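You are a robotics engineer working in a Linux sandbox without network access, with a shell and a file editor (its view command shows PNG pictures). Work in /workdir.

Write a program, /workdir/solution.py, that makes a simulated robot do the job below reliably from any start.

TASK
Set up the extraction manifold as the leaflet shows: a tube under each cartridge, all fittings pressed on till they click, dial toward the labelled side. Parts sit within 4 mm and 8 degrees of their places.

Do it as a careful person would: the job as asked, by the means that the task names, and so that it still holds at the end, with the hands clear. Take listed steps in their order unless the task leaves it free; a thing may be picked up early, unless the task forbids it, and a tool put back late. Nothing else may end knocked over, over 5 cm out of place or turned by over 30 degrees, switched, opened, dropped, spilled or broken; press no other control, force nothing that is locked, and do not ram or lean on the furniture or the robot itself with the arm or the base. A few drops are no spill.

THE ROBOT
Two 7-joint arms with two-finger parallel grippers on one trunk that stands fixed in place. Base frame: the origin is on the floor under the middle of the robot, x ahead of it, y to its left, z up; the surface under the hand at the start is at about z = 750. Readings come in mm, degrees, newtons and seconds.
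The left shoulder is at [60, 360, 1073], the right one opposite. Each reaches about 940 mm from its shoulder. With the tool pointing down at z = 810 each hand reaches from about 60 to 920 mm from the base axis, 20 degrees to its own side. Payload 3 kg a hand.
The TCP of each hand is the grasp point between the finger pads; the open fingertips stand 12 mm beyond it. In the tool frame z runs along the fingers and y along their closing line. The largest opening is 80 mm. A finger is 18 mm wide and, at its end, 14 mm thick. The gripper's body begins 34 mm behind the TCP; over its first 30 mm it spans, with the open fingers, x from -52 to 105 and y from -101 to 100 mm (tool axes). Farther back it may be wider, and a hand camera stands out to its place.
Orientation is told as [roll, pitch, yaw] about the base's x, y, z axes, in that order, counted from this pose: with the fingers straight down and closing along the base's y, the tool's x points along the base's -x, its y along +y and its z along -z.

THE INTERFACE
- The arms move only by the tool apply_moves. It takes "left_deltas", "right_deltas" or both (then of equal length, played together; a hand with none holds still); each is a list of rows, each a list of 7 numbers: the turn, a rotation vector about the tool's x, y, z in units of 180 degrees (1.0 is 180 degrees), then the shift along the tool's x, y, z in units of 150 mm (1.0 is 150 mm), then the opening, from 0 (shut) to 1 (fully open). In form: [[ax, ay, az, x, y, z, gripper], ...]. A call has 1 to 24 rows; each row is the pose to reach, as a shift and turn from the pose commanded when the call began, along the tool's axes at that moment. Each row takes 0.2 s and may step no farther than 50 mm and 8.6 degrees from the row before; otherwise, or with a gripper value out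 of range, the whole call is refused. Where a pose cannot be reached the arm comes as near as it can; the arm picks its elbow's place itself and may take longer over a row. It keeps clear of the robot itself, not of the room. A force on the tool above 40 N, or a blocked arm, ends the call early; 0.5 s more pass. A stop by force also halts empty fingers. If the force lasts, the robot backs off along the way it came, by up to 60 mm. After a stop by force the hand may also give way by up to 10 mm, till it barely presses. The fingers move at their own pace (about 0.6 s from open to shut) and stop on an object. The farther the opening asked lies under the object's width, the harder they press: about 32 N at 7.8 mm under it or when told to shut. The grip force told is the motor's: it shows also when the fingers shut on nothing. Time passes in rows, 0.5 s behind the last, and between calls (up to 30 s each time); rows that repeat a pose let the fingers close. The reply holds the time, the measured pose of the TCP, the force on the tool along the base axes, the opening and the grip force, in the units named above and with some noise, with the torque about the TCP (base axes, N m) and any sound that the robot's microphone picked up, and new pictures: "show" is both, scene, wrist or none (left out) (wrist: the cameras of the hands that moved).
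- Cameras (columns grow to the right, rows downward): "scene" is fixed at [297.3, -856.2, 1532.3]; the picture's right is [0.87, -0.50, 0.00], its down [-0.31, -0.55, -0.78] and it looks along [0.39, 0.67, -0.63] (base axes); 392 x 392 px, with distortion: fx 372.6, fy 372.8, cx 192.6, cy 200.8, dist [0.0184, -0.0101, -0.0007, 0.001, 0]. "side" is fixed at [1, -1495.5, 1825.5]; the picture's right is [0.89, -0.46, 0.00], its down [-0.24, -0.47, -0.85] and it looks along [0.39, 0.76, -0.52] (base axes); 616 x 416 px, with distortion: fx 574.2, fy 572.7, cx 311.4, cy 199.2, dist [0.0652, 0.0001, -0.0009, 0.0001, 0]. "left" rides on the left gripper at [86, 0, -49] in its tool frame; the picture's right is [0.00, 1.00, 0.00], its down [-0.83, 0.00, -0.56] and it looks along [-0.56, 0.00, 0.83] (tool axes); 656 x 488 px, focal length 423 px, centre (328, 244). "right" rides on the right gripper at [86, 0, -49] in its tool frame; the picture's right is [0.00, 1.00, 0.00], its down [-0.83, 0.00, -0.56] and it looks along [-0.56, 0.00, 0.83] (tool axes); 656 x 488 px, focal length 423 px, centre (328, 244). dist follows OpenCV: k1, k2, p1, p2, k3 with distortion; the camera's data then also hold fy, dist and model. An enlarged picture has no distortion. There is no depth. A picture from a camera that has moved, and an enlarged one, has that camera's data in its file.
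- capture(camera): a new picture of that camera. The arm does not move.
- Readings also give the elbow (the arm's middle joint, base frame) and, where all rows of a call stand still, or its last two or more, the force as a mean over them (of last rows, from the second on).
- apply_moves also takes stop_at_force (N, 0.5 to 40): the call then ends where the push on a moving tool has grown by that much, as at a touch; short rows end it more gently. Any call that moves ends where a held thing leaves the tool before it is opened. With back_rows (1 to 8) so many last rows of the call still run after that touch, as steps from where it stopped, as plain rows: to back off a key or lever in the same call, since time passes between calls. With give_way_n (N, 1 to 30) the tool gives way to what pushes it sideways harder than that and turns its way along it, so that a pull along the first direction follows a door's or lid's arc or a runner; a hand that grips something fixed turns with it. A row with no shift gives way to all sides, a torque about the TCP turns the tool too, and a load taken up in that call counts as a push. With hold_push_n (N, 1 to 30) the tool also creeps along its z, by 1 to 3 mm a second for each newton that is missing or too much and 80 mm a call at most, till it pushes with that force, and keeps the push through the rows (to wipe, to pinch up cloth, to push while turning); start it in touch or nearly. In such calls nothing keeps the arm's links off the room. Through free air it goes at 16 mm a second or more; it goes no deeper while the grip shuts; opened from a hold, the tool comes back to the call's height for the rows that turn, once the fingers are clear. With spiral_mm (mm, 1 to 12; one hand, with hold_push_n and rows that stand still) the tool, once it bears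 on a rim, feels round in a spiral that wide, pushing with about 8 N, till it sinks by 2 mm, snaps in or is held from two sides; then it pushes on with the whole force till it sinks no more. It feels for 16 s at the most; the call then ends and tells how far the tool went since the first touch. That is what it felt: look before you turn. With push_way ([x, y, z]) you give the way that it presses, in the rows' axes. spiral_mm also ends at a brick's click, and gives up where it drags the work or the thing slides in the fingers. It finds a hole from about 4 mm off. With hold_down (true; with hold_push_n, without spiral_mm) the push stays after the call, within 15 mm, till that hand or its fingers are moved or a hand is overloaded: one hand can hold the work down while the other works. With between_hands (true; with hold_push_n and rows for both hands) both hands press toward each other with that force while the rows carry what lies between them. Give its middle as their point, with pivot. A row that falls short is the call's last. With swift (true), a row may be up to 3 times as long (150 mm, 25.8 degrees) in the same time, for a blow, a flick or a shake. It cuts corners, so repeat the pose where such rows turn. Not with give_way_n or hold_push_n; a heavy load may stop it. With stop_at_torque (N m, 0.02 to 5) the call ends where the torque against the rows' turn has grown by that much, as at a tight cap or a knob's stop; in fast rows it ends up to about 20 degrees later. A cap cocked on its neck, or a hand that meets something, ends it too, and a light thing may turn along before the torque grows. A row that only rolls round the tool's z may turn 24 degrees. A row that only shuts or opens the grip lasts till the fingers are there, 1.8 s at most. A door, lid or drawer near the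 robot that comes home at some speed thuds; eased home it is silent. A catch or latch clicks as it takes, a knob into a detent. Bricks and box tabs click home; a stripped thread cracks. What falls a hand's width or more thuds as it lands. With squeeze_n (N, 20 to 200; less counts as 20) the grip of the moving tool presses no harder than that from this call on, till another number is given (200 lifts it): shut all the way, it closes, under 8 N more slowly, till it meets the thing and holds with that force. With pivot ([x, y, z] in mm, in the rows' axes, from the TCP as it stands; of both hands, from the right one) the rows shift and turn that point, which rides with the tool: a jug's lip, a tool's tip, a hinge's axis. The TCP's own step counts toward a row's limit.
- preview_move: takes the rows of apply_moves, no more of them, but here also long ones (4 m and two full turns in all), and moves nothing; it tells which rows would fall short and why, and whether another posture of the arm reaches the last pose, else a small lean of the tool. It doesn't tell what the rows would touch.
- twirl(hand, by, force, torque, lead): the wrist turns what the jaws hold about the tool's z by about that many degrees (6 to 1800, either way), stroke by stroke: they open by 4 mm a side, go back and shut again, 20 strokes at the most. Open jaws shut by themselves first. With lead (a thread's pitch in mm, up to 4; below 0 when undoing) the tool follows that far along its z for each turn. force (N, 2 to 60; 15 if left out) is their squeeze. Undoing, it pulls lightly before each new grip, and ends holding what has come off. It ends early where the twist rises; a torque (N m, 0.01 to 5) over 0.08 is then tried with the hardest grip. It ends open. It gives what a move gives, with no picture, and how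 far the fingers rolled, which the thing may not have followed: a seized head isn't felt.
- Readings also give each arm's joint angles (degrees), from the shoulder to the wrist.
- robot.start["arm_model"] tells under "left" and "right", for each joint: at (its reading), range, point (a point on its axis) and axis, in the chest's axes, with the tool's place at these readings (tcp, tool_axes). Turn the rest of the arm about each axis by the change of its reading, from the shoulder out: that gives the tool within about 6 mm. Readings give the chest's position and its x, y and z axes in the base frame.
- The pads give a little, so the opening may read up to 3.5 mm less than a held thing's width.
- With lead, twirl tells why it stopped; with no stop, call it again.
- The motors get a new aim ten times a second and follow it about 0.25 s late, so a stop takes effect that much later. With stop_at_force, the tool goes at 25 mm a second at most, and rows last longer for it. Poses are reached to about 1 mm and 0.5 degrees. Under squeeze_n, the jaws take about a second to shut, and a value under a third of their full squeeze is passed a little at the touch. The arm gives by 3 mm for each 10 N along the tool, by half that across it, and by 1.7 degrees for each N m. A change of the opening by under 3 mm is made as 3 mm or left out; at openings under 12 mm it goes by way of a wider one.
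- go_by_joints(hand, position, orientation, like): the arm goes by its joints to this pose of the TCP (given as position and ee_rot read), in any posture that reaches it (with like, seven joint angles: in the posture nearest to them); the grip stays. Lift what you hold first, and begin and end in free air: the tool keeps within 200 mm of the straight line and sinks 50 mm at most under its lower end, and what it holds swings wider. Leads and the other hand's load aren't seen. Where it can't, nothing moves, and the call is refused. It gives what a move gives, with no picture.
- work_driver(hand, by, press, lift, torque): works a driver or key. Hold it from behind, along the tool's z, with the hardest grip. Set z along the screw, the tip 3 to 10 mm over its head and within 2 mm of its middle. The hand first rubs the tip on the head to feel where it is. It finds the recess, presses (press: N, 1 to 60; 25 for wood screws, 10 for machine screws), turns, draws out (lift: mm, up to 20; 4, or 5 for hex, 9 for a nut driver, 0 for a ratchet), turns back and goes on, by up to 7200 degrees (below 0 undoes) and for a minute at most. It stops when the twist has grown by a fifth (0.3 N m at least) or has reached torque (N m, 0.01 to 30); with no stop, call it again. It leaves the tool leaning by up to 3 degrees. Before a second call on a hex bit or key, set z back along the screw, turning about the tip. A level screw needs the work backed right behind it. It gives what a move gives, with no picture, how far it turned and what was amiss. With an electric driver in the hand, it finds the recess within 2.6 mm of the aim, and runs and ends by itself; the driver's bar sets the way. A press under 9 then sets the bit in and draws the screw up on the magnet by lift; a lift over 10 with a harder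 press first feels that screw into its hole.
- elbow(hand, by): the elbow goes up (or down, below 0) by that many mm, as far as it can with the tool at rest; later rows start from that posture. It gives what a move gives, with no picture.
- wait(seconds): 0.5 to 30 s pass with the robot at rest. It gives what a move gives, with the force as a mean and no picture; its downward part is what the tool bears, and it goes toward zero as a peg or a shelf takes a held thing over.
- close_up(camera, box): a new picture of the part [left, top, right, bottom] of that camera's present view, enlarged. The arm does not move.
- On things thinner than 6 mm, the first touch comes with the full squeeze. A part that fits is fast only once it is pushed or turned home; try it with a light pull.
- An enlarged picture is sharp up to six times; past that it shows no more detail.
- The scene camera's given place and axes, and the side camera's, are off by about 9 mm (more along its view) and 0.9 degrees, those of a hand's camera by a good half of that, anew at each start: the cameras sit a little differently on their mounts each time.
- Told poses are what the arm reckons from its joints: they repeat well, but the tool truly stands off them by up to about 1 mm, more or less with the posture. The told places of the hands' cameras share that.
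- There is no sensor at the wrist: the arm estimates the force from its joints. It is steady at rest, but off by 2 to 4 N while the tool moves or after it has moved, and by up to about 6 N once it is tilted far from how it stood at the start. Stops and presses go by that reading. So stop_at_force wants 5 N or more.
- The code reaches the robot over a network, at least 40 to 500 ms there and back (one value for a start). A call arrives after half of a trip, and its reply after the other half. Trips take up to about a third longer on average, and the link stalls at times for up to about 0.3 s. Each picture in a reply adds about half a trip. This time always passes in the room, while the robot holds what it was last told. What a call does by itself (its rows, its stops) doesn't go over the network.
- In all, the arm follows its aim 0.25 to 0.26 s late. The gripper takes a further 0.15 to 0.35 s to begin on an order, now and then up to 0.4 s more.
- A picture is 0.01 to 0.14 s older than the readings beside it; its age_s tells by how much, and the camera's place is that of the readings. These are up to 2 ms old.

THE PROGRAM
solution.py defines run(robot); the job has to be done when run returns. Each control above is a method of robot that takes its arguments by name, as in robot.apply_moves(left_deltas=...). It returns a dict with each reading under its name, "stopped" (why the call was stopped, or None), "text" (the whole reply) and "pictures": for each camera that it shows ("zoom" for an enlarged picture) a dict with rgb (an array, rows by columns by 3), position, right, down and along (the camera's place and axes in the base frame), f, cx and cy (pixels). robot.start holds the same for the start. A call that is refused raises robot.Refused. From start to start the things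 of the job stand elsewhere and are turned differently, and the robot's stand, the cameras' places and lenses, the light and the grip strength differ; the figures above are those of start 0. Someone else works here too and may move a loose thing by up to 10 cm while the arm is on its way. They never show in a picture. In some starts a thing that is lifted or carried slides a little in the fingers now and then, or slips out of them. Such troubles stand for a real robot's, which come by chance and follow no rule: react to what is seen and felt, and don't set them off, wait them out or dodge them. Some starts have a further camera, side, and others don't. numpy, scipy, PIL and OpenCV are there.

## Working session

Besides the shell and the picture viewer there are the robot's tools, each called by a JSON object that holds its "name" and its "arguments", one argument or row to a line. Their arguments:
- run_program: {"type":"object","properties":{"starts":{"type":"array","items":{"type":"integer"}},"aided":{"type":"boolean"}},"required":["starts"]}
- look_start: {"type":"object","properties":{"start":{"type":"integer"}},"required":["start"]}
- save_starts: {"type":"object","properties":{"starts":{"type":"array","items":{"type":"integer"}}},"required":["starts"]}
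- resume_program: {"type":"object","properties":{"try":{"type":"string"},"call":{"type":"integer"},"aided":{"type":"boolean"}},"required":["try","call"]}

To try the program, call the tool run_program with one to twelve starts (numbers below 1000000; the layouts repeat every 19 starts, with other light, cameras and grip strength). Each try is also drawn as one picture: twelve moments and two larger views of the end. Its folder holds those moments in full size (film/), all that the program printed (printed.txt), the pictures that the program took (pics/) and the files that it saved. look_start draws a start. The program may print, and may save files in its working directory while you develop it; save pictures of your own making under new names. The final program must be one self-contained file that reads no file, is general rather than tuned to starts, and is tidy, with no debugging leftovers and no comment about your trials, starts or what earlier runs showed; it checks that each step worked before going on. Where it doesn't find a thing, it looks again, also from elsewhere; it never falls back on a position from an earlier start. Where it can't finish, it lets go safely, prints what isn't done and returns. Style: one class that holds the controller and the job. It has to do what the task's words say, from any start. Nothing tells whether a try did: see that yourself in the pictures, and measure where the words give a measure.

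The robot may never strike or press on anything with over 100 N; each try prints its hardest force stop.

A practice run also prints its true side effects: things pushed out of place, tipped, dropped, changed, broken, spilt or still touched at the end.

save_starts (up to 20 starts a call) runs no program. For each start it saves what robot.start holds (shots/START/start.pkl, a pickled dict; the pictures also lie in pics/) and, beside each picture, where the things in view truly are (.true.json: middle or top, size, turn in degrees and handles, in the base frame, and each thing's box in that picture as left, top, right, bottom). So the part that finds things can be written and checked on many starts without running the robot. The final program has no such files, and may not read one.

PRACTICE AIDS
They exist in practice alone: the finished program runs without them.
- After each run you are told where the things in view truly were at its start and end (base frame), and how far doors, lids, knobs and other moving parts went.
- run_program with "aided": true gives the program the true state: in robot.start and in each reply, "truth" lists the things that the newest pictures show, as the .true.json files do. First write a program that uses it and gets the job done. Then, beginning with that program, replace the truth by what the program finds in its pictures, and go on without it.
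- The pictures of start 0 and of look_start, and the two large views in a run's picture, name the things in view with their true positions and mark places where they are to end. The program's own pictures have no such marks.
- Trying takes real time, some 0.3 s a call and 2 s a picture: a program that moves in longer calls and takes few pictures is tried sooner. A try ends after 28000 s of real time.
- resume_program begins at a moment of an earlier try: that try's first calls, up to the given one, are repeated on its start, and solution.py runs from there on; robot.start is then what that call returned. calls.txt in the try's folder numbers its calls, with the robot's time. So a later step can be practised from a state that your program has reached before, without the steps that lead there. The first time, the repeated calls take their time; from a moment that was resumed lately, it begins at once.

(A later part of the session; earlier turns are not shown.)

View /workdir/runs/017_start12/film.png

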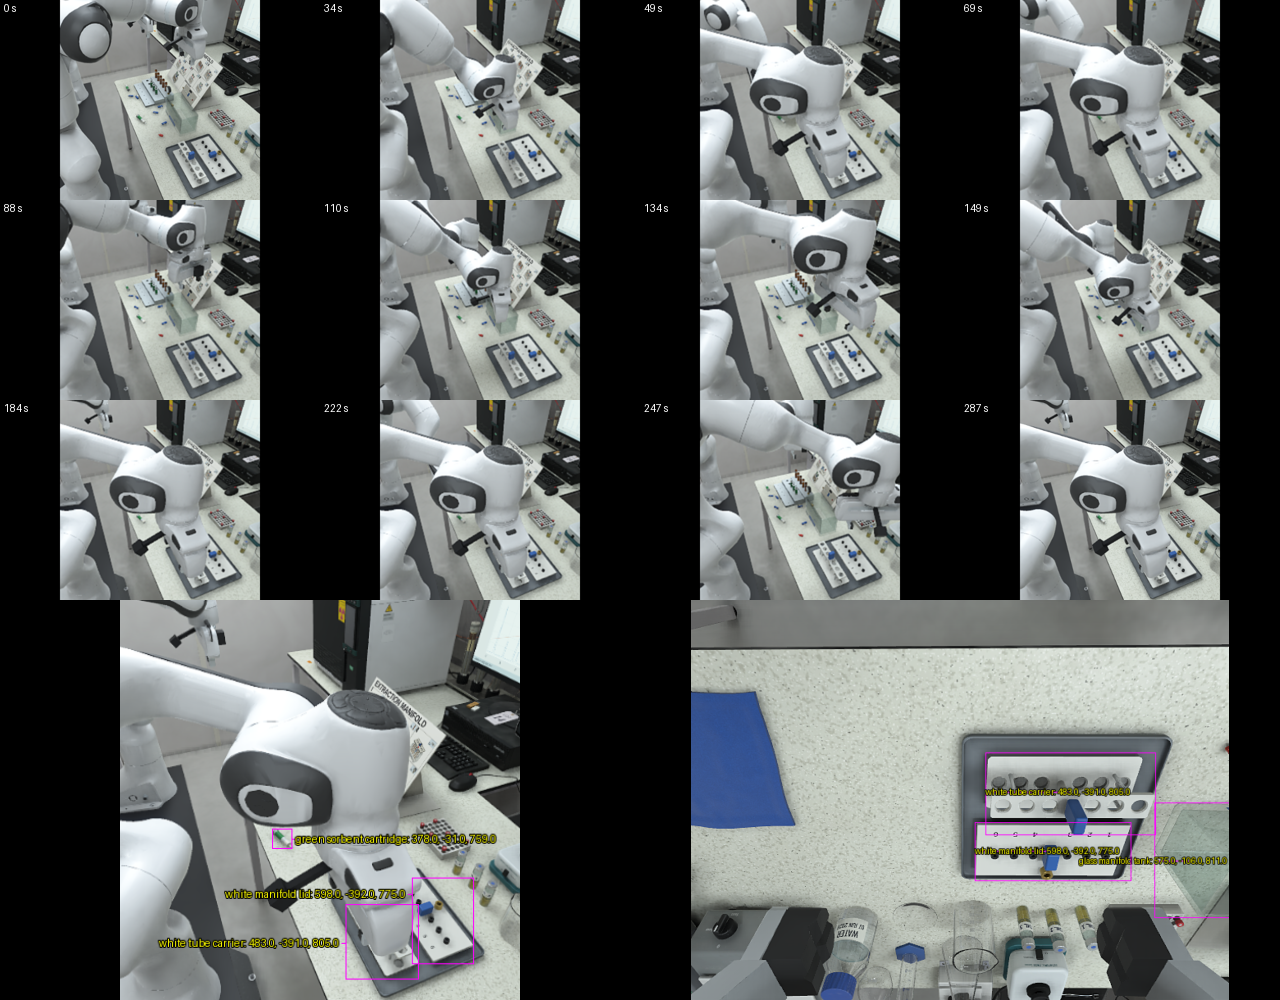

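```bash
cd /workdir && wc -l src/*.py && cat src/a_shapes.py src/b_vision.py
```

```text
  214 src/a_shapes.py
  267 src/b_vision.py
  163 src/c_arm.py
  228 src/d_class.py
  102 src/e_find.py
  200 src/f_plan.py
  259 src/g_work.py
 1433 total
"""Sets up a solid-phase extraction manifold with two arms and their hand cameras.

Every thing is a few boxes and rods. These shapes are fitted to the edges in the
pictures, and they are the obstacles by which grips and ways are chosen. A part
that lies on the bench is first stood up in the rack and then taken from above.

Lengths are in mm, angles in degrees, poses are 4 x 4 matrices. A thing's own frame
has its origin at its foot or tip, z up, x to its back and y toward place 1.
"""
import collections
import functools
import itertools
from types import SimpleNamespace

import cv2
import numpy as np
from scipy import ndimage
from scipy.optimize import least_squares
from scipy.spatial.transform import Rotation

BENCH = 750.0
HANDS = ('left', 'right')
PLACES = (81, 53, 25, -25, -53, -81)


# ---------------------------------------------------------------- poses

def frame(x=0.0, y=0.0, z=0.0, yaw=0.0, pitch=0.0, roll=0.0):
    pose = np.eye(4)
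    if yaw or pitch or roll:
        pose[:3, :3] = Rotation.from_euler('ZYX', [yaw, pitch, roll], degrees=True).as_matrix()
    pose[:3, 3] = x, y, z
    return pose


def twist(step):
    """The pose made of a shift and a rotation vector."""
    pose = frame(*step[:3])
    pose[:3, :3] = Rotation.from_rotvec(step[3:6], degrees=True).as_matrix()
    return pose


def untwist(pose):
    return np.r_[pose[:3, 3], Rotation.from_matrix(pose[:3, :3]).as_rotvec(degrees=True)]


def gap(first, second):
    """The distance and the angle between two poses."""
    step = untwist(inv(first) @ second)
    return norm(step[:3]), norm(step[3:])


def carry(pose, points):
    return np.asarray(points) @ pose[:3, :3].T + pose[:3, 3]


def raised(pose, height):
    return frame(z=height) @ pose


def heading(vector):
    return np.degrees(np.arctan2(vector[1], vector[0]))


def unit(vectors):
    return vectors / (norm(vectors, axis=-1, keepdims=True) + 1e-9)


inv, norm = np.linalg.inv, np.linalg.norm
DOWN = frame(pitch=180)
SIZE = np.array([656.0, 488.0])
CAMERA = frame(86, 0, -49, pitch=-34.27) @ frame(yaw=90)


# ---------------------------------------------------------------- shapes

# Blueness, greenness and darkness against the bench.
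COLOURS = {'bench': (0, 0, 0), 'white': (0, 0, 0), 'grey': (0, 0, 0), 'glass': (0, 0, 0),
           'dark': (0, 0, -0.2), 'blue': (0.27, -0.05, -0.09), 'green': (0.06, 0.17, -0.12),
           'red': (-0.31, -0.165, -0.08), 'amber': (-0.22, -0.025, -0.11), 'brass': (-0.18, 0.035, -0.1)}
NAMES, TINTS = list(COLOURS), np.array(list(COLOURS.values()))


def box(colour, x, y, z, base=frame()):
    low, high = np.array([x, y, z], float).T
    return NAMES.index(colour), False, base @ frame(*(low + high) / 2), (high - low) / 2


def rod(colour, radius, z, base=frame()):
    return NAMES.index(colour), True, base @ frame(z=np.mean(z)), np.array([radius, radius, np.ptp(z) / 2])


def hole(colour, radius, x, y, z):
    return rod(colour, radius, (z - 1, z + 0.05), frame(x, y))


def moved(pose, shape):
    return [(colour, is_rod, pose @ place, half) for colour, is_rod, place, half in shape]


RACK_SEATS = {'stopcock': [frame(0, 42 * k, 5) for k in range(6)],
              'cartridge': [frame(68, 42 * k, 4) for k in range(1, 6)],
              'tube': [frame(134.3, 42 * k, 4) for k in range(1, 6)],
              'gauge': [frame(134.3, 2, 34)]}
RACK_SEATS['plug'] = RACK_SEATS['stopcock']

# The first solid of a shape is the mark by which it is spotted.
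SHAPES = {
    'stopcock': [rod('blue', 5.8, (8, 36.8)), rod('white', 1.9, (0.3, 8)), rod('white', 4.2, (-9, 7), frame(z=17, pitch=90)),
                 box('white', (-14, -9.2), (-1.7, 1.7), (9.2, 24.8))],
    'plug': [rod('red', 6, (8, 25.6)), rod('red', 1.9, (0.3, 8))],
    'cartridge': [rod('green', 7.7, (39, 69)), rod('white', 7.7, (11, 39)), rod('white', 7.7, (69, 75)),
                  rod('white', 10.5, (75, 76.5)), rod('white', 1.9, (0.3, 11)), hole('dark', 6.5, 0, 0, 76.5)],
    'tube': [rod('amber', 7.75, (5, 81)), rod('white', 7.9, (81, 89.2)), rod('amber', 7.75, (89.2, 99.3)), rod('amber', 5, (0, 5))],
    'gauge': [rod('dark', 20.9, (-8.8, 8.8), frame(z=45, pitch=90)), rod('white', 18.9, (-9, -8), frame(z=45, pitch=90)),
              rod('brass', 7, (10, 17.5)), rod('brass', 4.5, (17.5, 25)), rod('brass', 4, (0, 10))],
    'carrier': [box('blue', (-10.5, 10.5), (-6.7, 6.7), (64, 101.2)), box('white', (-17, 17), (-94.7, 94.7), (58.5, 63.2)),
                box('white', (-39.5, 39.5), (-96.7, 96.7), (10, 11.2)), box('glass', (-39.5, 39.5), (-97, 97), (0, 10))],
    'lid': [box('blue', (-15.2, 15.2), (-8.2, 8.2), (19, 41)), box('white', (-50, 50), (-107.4, 107.4), (9.8, 17.3)),
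            box('white', (-41, 41), (-98, 98), (0, 9.8)), rod('brass', 8.8, (18, 30.5), frame(37)),
            *(rod('dark', 5.9, (18.2, 27.4), frame(y=y)) for y in PLACES)],
    'tank': [box('blue', (-47.6, -47.5), (-40, 40), (11.6, 30.4)),
             rod('brass', 6.7, (104.9, 111), frame(z=30, roll=-90)), rod('brass', 3.7, (111, 126.6), frame(z=30, roll=-90)),
             *(box('glass', x, (-105, 105), (0, 122)) for x in ((-47.5, -42.5), (42.5, 47.5))),
             *(box('glass', (-47.5, 47.5), y, (0, 122)) for y in ((-105, -100), (100, 105)))],
    'rack': [box('grey', (-27, 33), (-19.5, 231), (0, 13)), box('grey', (33, 98), (-19.5, 231), (0, 33.5)),
             box('grey', (98, 170), (-19.5, 231), (0, 44)),
             *(hole('dark', 2.4, *seat[:2, 3], 13) for seat in RACK_SEATS['stopcock']),
             *(hole('dark', 9, *seat[:2, 3], 33.5) for seat in RACK_SEATS['cartridge']),
             *(hole('dark', 9, *seat[:2, 3], 44) for seat in RACK_SEATS['tube'])],
}
SHAPES['filled rack'] = [rod(colour, 7.75, z, seat) for seat in RACK_SEATS['tube'] for colour, z in
                         (('amber', (40, 81)), ('white', (81, 89)), ('amber', (89, 99.5)))] + SHAPES['rack']

# Behind the rack stand the leaflet and other people's things: the arms keep out of there.
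KEEP_OUT = [box('glass', (0, 600), (-1500, 1500), (0, 700), frame(224, pitch=16))]


def hand_shape(opening):
    """The gripper and its camera in the tool frame; the pads come first."""
    fingers = [box(colour, (-x, x), sorted(side * (opening / 2 + np.array(y))), z)
               for colour, x, y, z in (('dark', 9, (0, 14), (-6.5, 12)), ('grey', 10, (3, 20), (-20, -6.5)),
                                       ('grey', 10.5, (9, 25), (-34, -20))) for side in (-1, 1)]
    return fingers + [box('white', (-20, 20), (-95, 95), (-42, -34)), box('white', (-28, 28), (-101, 101), (-95, -42)),
                      box('white', (-52, -28), (-18, 18), (-83, -49)), box('dark', (-11, 11), (-11, 11), (-20, 1), CAMERA)]


def stack(shape):
    colour, is_rod, pose, half = map(np.array, zip(*shape))
    return SimpleNamespace(colour=colour, is_rod=is_rod, turn=pose[:, :3, :3], middle=pose[:, :3, 3], half=half)


def skin(shape, step):
    """Points all over the surface of a shape."""
    points = []
    for _, is_rod, pose, half in shape:
        grid = np.array(list(itertools.product(*(np.linspace(-h, h, int(np.ceil(2 * h / step)) + 1) for h in half))))
        grid = grid[(np.abs(grid) > half - 1e-6).any(1)]
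        if is_rod:
            grid[:, :2] *= np.minimum(1, half[0] / (norm(grid[:, :2], axis=1, keepdims=True) + 1e-9))
        points.append(carry(pose, grid))
    return np.vstack(points)


def cover(shape, step, radius=0):
    """Balls (x, y, z, radius) on the surface of a shape."""
    points = skin(shape, step)
    return np.c_[points, np.full(len(points), radius)]


@functools.lru_cache(maxsize=None)
def hand_balls(opening):
    """Groups of balls that cover the hand. Those of the pads are hollow: they may come a little nearer to things."""
    shape = hand_shape(opening)
    wrist = np.array([[0, 0, -125, 52], [0, 0, -165, 52.0]])
    return [cover(shape[:2], 5, -2), cover(shape[2:6], 7.5), cover(shape[-1:], 7.5), cover(shape[6:-1], 9), wrist]


def room_around(pose, balls, solids, most):
    """The least distance from the balls to the solids and (but for hollow balls) to the bench, told up to `most`."""
    points, radii = carry(pose, balls[:, :3]), balls[:, 3]
    room = min(most, (points[:, 2] - radii).min() - BENCH) if radii[0] >= 0 else most
    extent = np.einsum('mij,mj->mi', np.abs(solids.turn), solids.half) + most + radii.max()
    for k in np.flatnonzero(((solids.middle + extent > points.min(0)) & (solids.middle - extent < points.max(0))).all(1)):
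        local = (points - solids.middle[k]) @ solids.turn[k]
        beyond = np.abs(local) - solids.half[k]
        if solids.is_rod[k]:
            beyond = np.c_[np.hypot(local[:, 0], local[:, 1]) - solids.half[k, 0], beyond[:, 2]]
        outside = np.maximum(beyond, 0)
        distance = np.sqrt(np.einsum('ni,ni->n', outside, outside))
        room = min(room, (np.where(distance > 0, distance, -1) - radii).min())
        if room < 0:
            break
    return room


def cast(solids, eye, points):
    """For the rays from the eye through the points: the first solid met and how far off it is."""
    rays, away = unit(points - eye), eye - solids.middle
    close = (away ** 2 - solids.half ** 2).sum(1) < (rays @ away.T) ** 2
    ray, solid = np.nonzero(close & (solids.colour != NAMES.index('glass')))
    origin, half = np.einsum('mji,mj->im', solids.turn, away)[:, solid], solids.half[solid].T
    way = np.einsum('pji,pj->ip', solids.turn[solid], rays[ray]) + 1e-12
    ends = (-half - origin) / way, (half - origin) / way
    near, far = np.minimum(*ends), np.maximum(*ends)
    a, b = (way[:2] ** 2).sum(0), (origin[:2] * way[:2]).sum(0)
    square = b * b - a * ((origin[:2] ** 2).sum(0) - half[0] ** 2)
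    root = np.sign(square) * np.sqrt(np.abs(square))
    enter = np.maximum(near[2], np.where(solids.is_rod[solid], (-b - root) / a, near[:2].max(0)))
    leave = np.minimum(far[2], np.where(solids.is_rod[solid], (-b + root) / a, far[:2].min(0)))
    depth = np.full(close.shape, np.inf)
    depth[ray, solid] = np.where((enter < leave) & (enter > 0), enter, np.inf)
    return np.where(depth.min(1) < np.inf, depth.argmin(1), -1), depth.min(1)

# ---------------------------------------------------------------- pictures

def project(view, points):
    local = (points - view.pose[:3, 3]) @ view.pose[:3, :3]
    return local[..., :2] / np.maximum(local[..., 2:], 1) * view.focal + view.centre


def at_height(view, pixels, z):
    """Where the rays through the pixels meet the level z."""
    flat = (np.asarray(pixels, float) - view.centre) / view.focal
    rays = np.concatenate([flat, np.ones_like(flat[..., :1])], -1) @ view.pose[:3, :3].T
    return view.pose[:3, 3] + rays * (z - view.pose[2, 3]) / rays[..., 2:]


def inside(view, pixels, margin=3):
    return ((pixels > margin) & (pixels < np.array(view.rgb.shape[1::-1]) - 1 - margin)).all(-1)


def sample(image, pixels):
    return cv2.remap(image, pixels.astype(np.float32), None, cv2.INTER_LINEAR, borderMode=cv2.BORDER_REPLICATE)


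def balanced(rgb, white):
    """The picture without the camera's cast and exposure."""
    image = cv2.GaussianBlur(rgb.astype(np.float32), (0, 0), 0.7) / np.float32(white)
    return image / np.percentile(image[::4, ::4], 70)


def tints(colours):
    """Blueness, greenness and brightness."""
    red, green, blue = np.moveaxis(colours, -1, 0)
    total = red + green + blue + 0.15
    return np.stack([(blue - red) / total, (green - (red + blue) / 2) / total, 0.15 * np.log(total / 3.15)], -1)


def speckle_matches(views, search, step):
    """Pixels of the same bench speckles in each pair of views."""
    half, size = int(14 / step), int(700 / step)
    corner = np.mean([at_height(view, view.centre, BENCH) for view in views], 0) - [350, 350, 0]
    grid = corner + step * np.dstack([*np.indices((size, size)), np.zeros((size, size))])
    maps = []
    for view in views:
        pixels = project(view, grid)
        fingers = (pixels[..., 1] > 360) & (np.abs(pixels[..., 0] - view.centre[0]) > 140)
        grey = np.log(sample(view.rgb, pixels).astype(np.float32).mean(2) + 5)
        detail = cv2.GaussianBlur(grey, (0, 0), 0.9 / step) - cv2.GaussianBlur(grey, (0, 0), 3.5 / step)
        seen = cv2.erode((inside(view, pixels) & ~fingers).astype(np.uint8), np.ones((2 * half + 7,) * 2))
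        maps.append((np.clip(detail, -0.08, 0.08), seen))
    matches, wide = [], half + search
    for (first, (one, seen)), (second, (other, also_seen)) in itertools.combinations(zip(views, maps), 2):
        pairs = []
        for i, j in itertools.product(range(wide, size - wide - 1, 2 * half), repeat=2):
            patch = one[i - half:i + half + 1, j - half:j + half + 1]
            if not (seen[i, j] and also_seen[i, j]) or np.mean(np.abs(patch) > 0.079) > 0.08:
                continue
            score = cv2.matchTemplate(other[i - wide:i + wide + 1, j - wide:j + wide + 1], patch, cv2.TM_CCOEFF_NORMED)
            k, m = np.unravel_index(score.argmax(), score.shape)
            if score[k, m] > 0.55 and 0 < min(k, m) and max(k, m) < 2 * search:
                shift = [k + summit(*score[k - 1:k + 2, m]) - search, m + summit(*score[k, m - 1:m + 2]) - search, 0]
                pairs.append([project(first, grid[i, j]), project(second, grid[i, j] + step * np.array(shift))])
        if len(pairs) > 4:
            matches.append((first, second, np.array(pairs)))
    return matches


def summit(before, peak, after):
    return np.clip((after - before) / (2 * (2 * peak - before - after) + 1e-9), -0.5, 0.5)


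def pad_edges(views, mount):
    """Points on the straight edges of the open pads (tool frame), and the pixels and pixel normals that they show at."""
    marks = np.array([[(6.75, y, 11.3), (0.61, 0, 0.79)] for y in np.arange(43, 48.5)]
                     + [[(9, 49, z), (0.55, 0.84, 0)] for z in range(-3, 9, 2)])
    points, outward = np.vstack([marks, marks * [1, -1, 1]]).transpose(1, 0, 2)
    steady = SimpleNamespace(pose=CAMERA @ mount, focal=views[0].focal, centre=views[0].centre,
                             image=np.mean([view.image for view in views], 0))
    change, seen = np.tile(-TINTS[NAMES.index('dark')], (len(points), 1)), points
    for reach in (3, 1):
        shifts, clear, _ = edge_shifts(steady, seen, outward, change, reach)
        seen = seen + shifts[:, None] * outward
    pixels = project(steady, seen)
    kept = (clear > 0.15) & inside(views[0], pixels, 5)
    return points[kept], pixels[kept], unit(project(steady, seen + outward) - pixels)[kept]


def camera_mount(views):
    """How the camera truly sits on its hand: all views must agree on the bench's speckles and on the pads."""
    def misses(error):
        for view in views:
            view.pose = view.told @ twist(error)
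        apart = [at_height(first, pairs[:, 0], BENCH) - at_height(second, pairs[:, 1], BENCH)
                 for first, second, pairs in matches]
        on_hand = SimpleNamespace(pose=CAMERA @ twist(error), focal=views[0].focal, centre=views[0].centre)
        beside = np.repeat(((project(on_hand, points) - pixels) * normals).sum(1), 40)
        return np.concatenate([each[:, :2].ravel() for each in apart] + [beside, error / [10, 10, 10, 1, 1, 1]])

    error, (points, pixels, normals) = np.zeros(6), (np.zeros((0, size)) for size in (3, 2, 2))
    for search, step in ((26, 1.0), (5, 0.7)):
        matches = speckle_matches(views, search, step)
        error = least_squares(misses, error, loss='soft_l1', f_scale=0.5).x
        points, pixels, normals = pad_edges(views, twist(error))
        error = least_squares(misses, error, loss='soft_l1', f_scale=0.7).x
        misses(error)
    return twist(error)


@functools.lru_cache(maxsize=None)
def edge_points(kind):
    """Rows of point, direction, rod radius and solid along all the edges that a shape can show."""
    rows = []
    for index, (colour, is_rod, pose, half) in enumerate(SHAPES[kind]):
        if NAMES[colour] == 'glass':
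            continue
        step, marks = max(1.0, half.max() / 12), []
        for axis in (2,) if is_rod else range(3):
            along = np.eye(3)[axis]
            count = int(2 * (half[axis] - 0.7) / step)
            spots = (np.arange(count) - (count - 1) / 2) * step
            if is_rod:
                marks += [(spot * along, along, side * half[0]) for spot in spots for side in (-1, 1)]
            else:
                corners = [half * np.roll([0, a, b], axis) for a, b in itertools.product((-1, 1), repeat=2)]
                marks += [(corner + spot * along, along, 0) for spot in spots for corner in corners]
        if is_rod:
            for angle in np.linspace(0, 2 * np.pi, int(np.clip(4 * half[0], 12, 40)), endpoint=False):
                marks += [(half * [np.cos(angle), np.sin(angle), side], [-np.sin(angle), np.cos(angle), 0], 0)
                          for side in (-1, 1)]
        rows += [[*carry(pose, point), *pose[:3, :3] @ way, radius, index] for point, way, radius in marks]
    return np.array(rows)


def outline(kind, pose, view, others):
    """The edges that the thing shows in the view: points, their normals, and the change of tint across them."""
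    eye, rows = view.pose[:3, 3], edge_points(kind)
    points, way, radius, own = carry(pose, rows[:, :3]), rows[:, 3:6] @ pose[:3, :3].T, rows[:, 6:7], rows[:, 7]
    toward = eye - points - way * ((eye - points) * way).sum(1, keepdims=True)
    lean = np.clip(radius / (norm(toward, axis=1, keepdims=True) + 1e-9), -1, 1)
    points = points + radius * (lean * unit(toward) + np.sqrt(1 - lean ** 2) * np.cross(way, unit(toward)))
    shown = inside(view, project(view, points), 6) & (np.abs((unit(points - eye) * way).sum(1)) < 0.98)
    points, way, own = points[shown], way[shown], own[shown]
    normals = unit(np.cross(way, points - eye))
    solids = stack(moved(pose, SHAPES[kind]) + others)
    (before, near), (after, far) = (cast(solids, eye, points + side * 0.35 * normals) for side in (-1, 1))
    colours = np.append(solids.colour, NAMES.index('bench'))
    behind = np.where(before == own, far, near) - norm(points - eye, axis=1)
    kept = ((before == own) != (after == own)) & (behind > -2) & ((colours[before] != colours[after]) | (behind > 4))
    return points[kept], normals[kept], (TINTS[colours[after]] - TINTS[colours[before]])[kept]


def edge_shifts(view, points, normals, change, reach):
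    """How far along its normal each edge truly lies, how clear it is there, and its pixel's size."""
    pixel = norm(points - view.pose[:3, 3], axis=1) / view.focal
    step = np.maximum(reach / 8, 0.6 * pixel)
    shifts = np.arange(-12, 13) * step[:, None]
    profile = sample(view.image, project(view, points[:, None] + shifts[..., None] * normals[:, None]))
    mean = profile.mean(1, keepdims=True)
    evenly = 10 * tints(mean + (profile - mean) / 10)  # linear in the colours, so that blur doesn't shift an edge
    slope = 3.76 * ndimage.gaussian_filter1d(evenly, 1.5, axis=1, order=1, mode='nearest')
    size = (change ** 2).sum(1, keepdims=True)
    clear = np.where(size > 0, np.einsum('nkc,nc->nk', slope, change) / (size + 1e-9), np.abs(slope[..., 2]) / 0.04)
    away = shifts / np.maximum(reach, 1.5 * pixel)[:, None]
    rank = np.where(np.abs(away) <= 1, clear * (1 - 0.4 * away ** 2), -9)
    row, best = np.arange(len(points)), rank.argmax(1)
    before, peak, after = (clear[row, best + k] for k in (-1, 0, 1))
    return shifts[row, best] + step * summit(before, peak, after), np.clip(peak, 0, 1) * (peak >= np.maximum(before, after)), pixel


def in_the_way(kind, pose, view, others):
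    """Those other solids that may hide the thing or lie behind it."""
    if not others:
        return []
    eye, solids, points = view.pose[:3, 3], stack(others), carry(pose, edge_points(kind)[::5, :3])
    rays = unit(points - eye)
    spread = norm(np.cross(rays[:, None], solids.middle - eye), axis=2).min(0)
    return list(itertools.compress(others, spread < norm(solids.half, axis=1) + 10))


def fit(kind, pose, views, others, slack, reaches=(4, 2, 1.2, 1.2), axes=None):
    """Moves the shape onto its edges in the views; gives its pose and the share of edges that it met.

    `slack` is how far it may shift along and turn about `axes` (the base's, at its mark, if left out).
    """
    if axes is None:
        axes = frame(*(pose @ SHAPES[kind][0][2])[:3, 3])
    hiding = [in_the_way(kind, pose, view, view.hand + others) for view in views]
    first, step, stiff = inv(axes) @ pose, np.zeros(6), np.diag(1 / np.maximum(slack, 1e-4) ** 2)
    for reach in reaches:
        found = []
        for view, solids in zip(views, hiding):
            points, normals, change = outline(kind, pose, view, solids)
            if len(points):
                found.append((points, normals, change.any(1), *edge_shifts(view, points, normals, change, reach)))
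        if sum(len(each[0]) for each in found) < 15:
            return pose, 0.0
        points, normals, coloured, shifts, clear, pixel = map(np.concatenate, zip(*found))
        points, normals = carry(inv(axes), points) - step[:3], normals @ axes[:3, :3]
        lever, worth = np.c_[normals, np.radians(np.cross(points, normals))], np.where(coloured, 1, 0.3)
        weight = worth * np.minimum(clear / 0.4, 1) ** 2 / (0.12 + 0.5 * pixel) ** 2 * min(1, 5 * len(found) / worth.sum())
        scale, change = np.maximum(reach / 3, 0.7 * pixel), np.zeros(6)
        for wider in (3, 1.5, 1, 1):
            robust = weight / (1 + ((shifts - lever @ change) / (wider * scale)) ** 2) ** 2
            change = np.linalg.solve(lever.T * robust @ lever + stiff, lever.T * robust @ shifts - stiff @ step)
        step += change
        pose = axes @ twist(step) @ first
    met = np.minimum(clear / 0.3, 1) * np.exp(-((shifts - lever @ change) / np.maximum(reach / 2.5 + 0.3, 1.3 * pixel)) ** 2)
    return pose, float(met @ worth / (worth.sum() + 8))


def best_fit(kind, poses, *how):
    return max((fit(kind, pose, *how) for pose in poses), key=lambda each: each[1])


def spots(view, colour):
    """The middles of the patches of a colour, and of their halves, with their areas in pixels."""
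    tint, wanted = tints(view.image), np.float32(TINTS[NAMES.index(colour)])
    if colour == 'dark':
        mask = tint[..., 2] < 0.6 * wanted[2]
    else:
        along, across = np.moveaxis(tint[..., :2] @ np.array([wanted[:2], [-wanted[1], wanted[0]]]).T, -1, 0)
        mask = (along > 0.42 * wanted[:2] @ wanted[:2]) & (np.abs(across) < 0.45 * along)
    mask = cv2.morphologyEx(mask.astype(np.uint8), cv2.MORPH_OPEN, np.ones((2, 2)))
    labels, _ = ndimage.label(cv2.morphologyEx(mask, cv2.MORPH_CLOSE, np.ones((3, 3))))
    for pixels in ndimage.value_indices(labels, ignore_value=0).values():
        pixels = np.array(pixels[::-1], float).T
        if len(pixels) >= 25:
            offsets = pixels - pixels.mean(0)
            side = offsets @ np.linalg.eigh(offsets.T @ offsets)[1][:, 1] > 0
            yield from ((part.mean(0), len(part)) for part in (pixels, pixels[side], pixels[~side]))


def mark_areas(kind, poses, view):
    """How many pixels the thing's mark would fill at each of the poses."""
    _, is_rod, place, half = SHAPES[kind][0]
    sight = (inv(poses @ place) @ view.pose[:, 3])[:, :3]
    facing = np.abs(unit(sight))
    if is_rod:
        area = np.pi * half[0] ** 2 * facing[:, 2] + 4 * half[0] * half[2] * norm(facing[:, :2], axis=1)
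    else:
        area = 4 * facing @ (half.prod() / half)
    return area * (view.focal / norm(sight, axis=1)) ** 2


@functools.lru_cache(maxsize=None)
def core_points(kind):
    """Points inside a shape's solids, and the tints that they should show."""
    shape = [solid for solid in SHAPES[kind] if NAMES[solid[0]] != 'glass']
    points = [carry(pose, np.outer((-0.75, -0.25, 0.25, 0.75), half * ((0, 0, 1) if is_rod else 1)))
              for _, is_rod, pose, half in shape]
    return np.vstack(points), np.repeat(TINTS[[solid[0] for solid in shape]], 4, 0)


def likeness(kind, poses, view):
    """A quick measure, up to 1, of how well the colours in the view suit the thing at each of the poses."""
    points, wanted = core_points(kind)
    pixels = project(view, points @ poses[:, :3, :3].transpose(0, 2, 1) + poses[:, None, :3, 3])
    apart = norm(tints(sample(view.image, pixels)) - wanted, axis=2)
    worth = np.where(wanted.any(1), 1, 0.3)
    return (np.maximum(0, 1 - apart / 0.22) * inside(view, pixels)) @ worth / worth.sum()


def twins(kind, pose):
    """The pose and those that look much like it: end for end, or with a stopcock's handle on the other side."""
    mark = frame(*(pose @ SHAPES[kind][0][2])[:3, 3])
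    ends = [pose, mark @ frame(yaw=180) @ inv(mark) @ pose] if kind in RACK_SEATS or kind == 'lid' else [pose]
    spins = [0, 146 * np.sign(pose[2, 1])] if kind == 'stopcock' else [0]
    return [end @ frame(yaw=spin) for end in ends for spin in spins]
```

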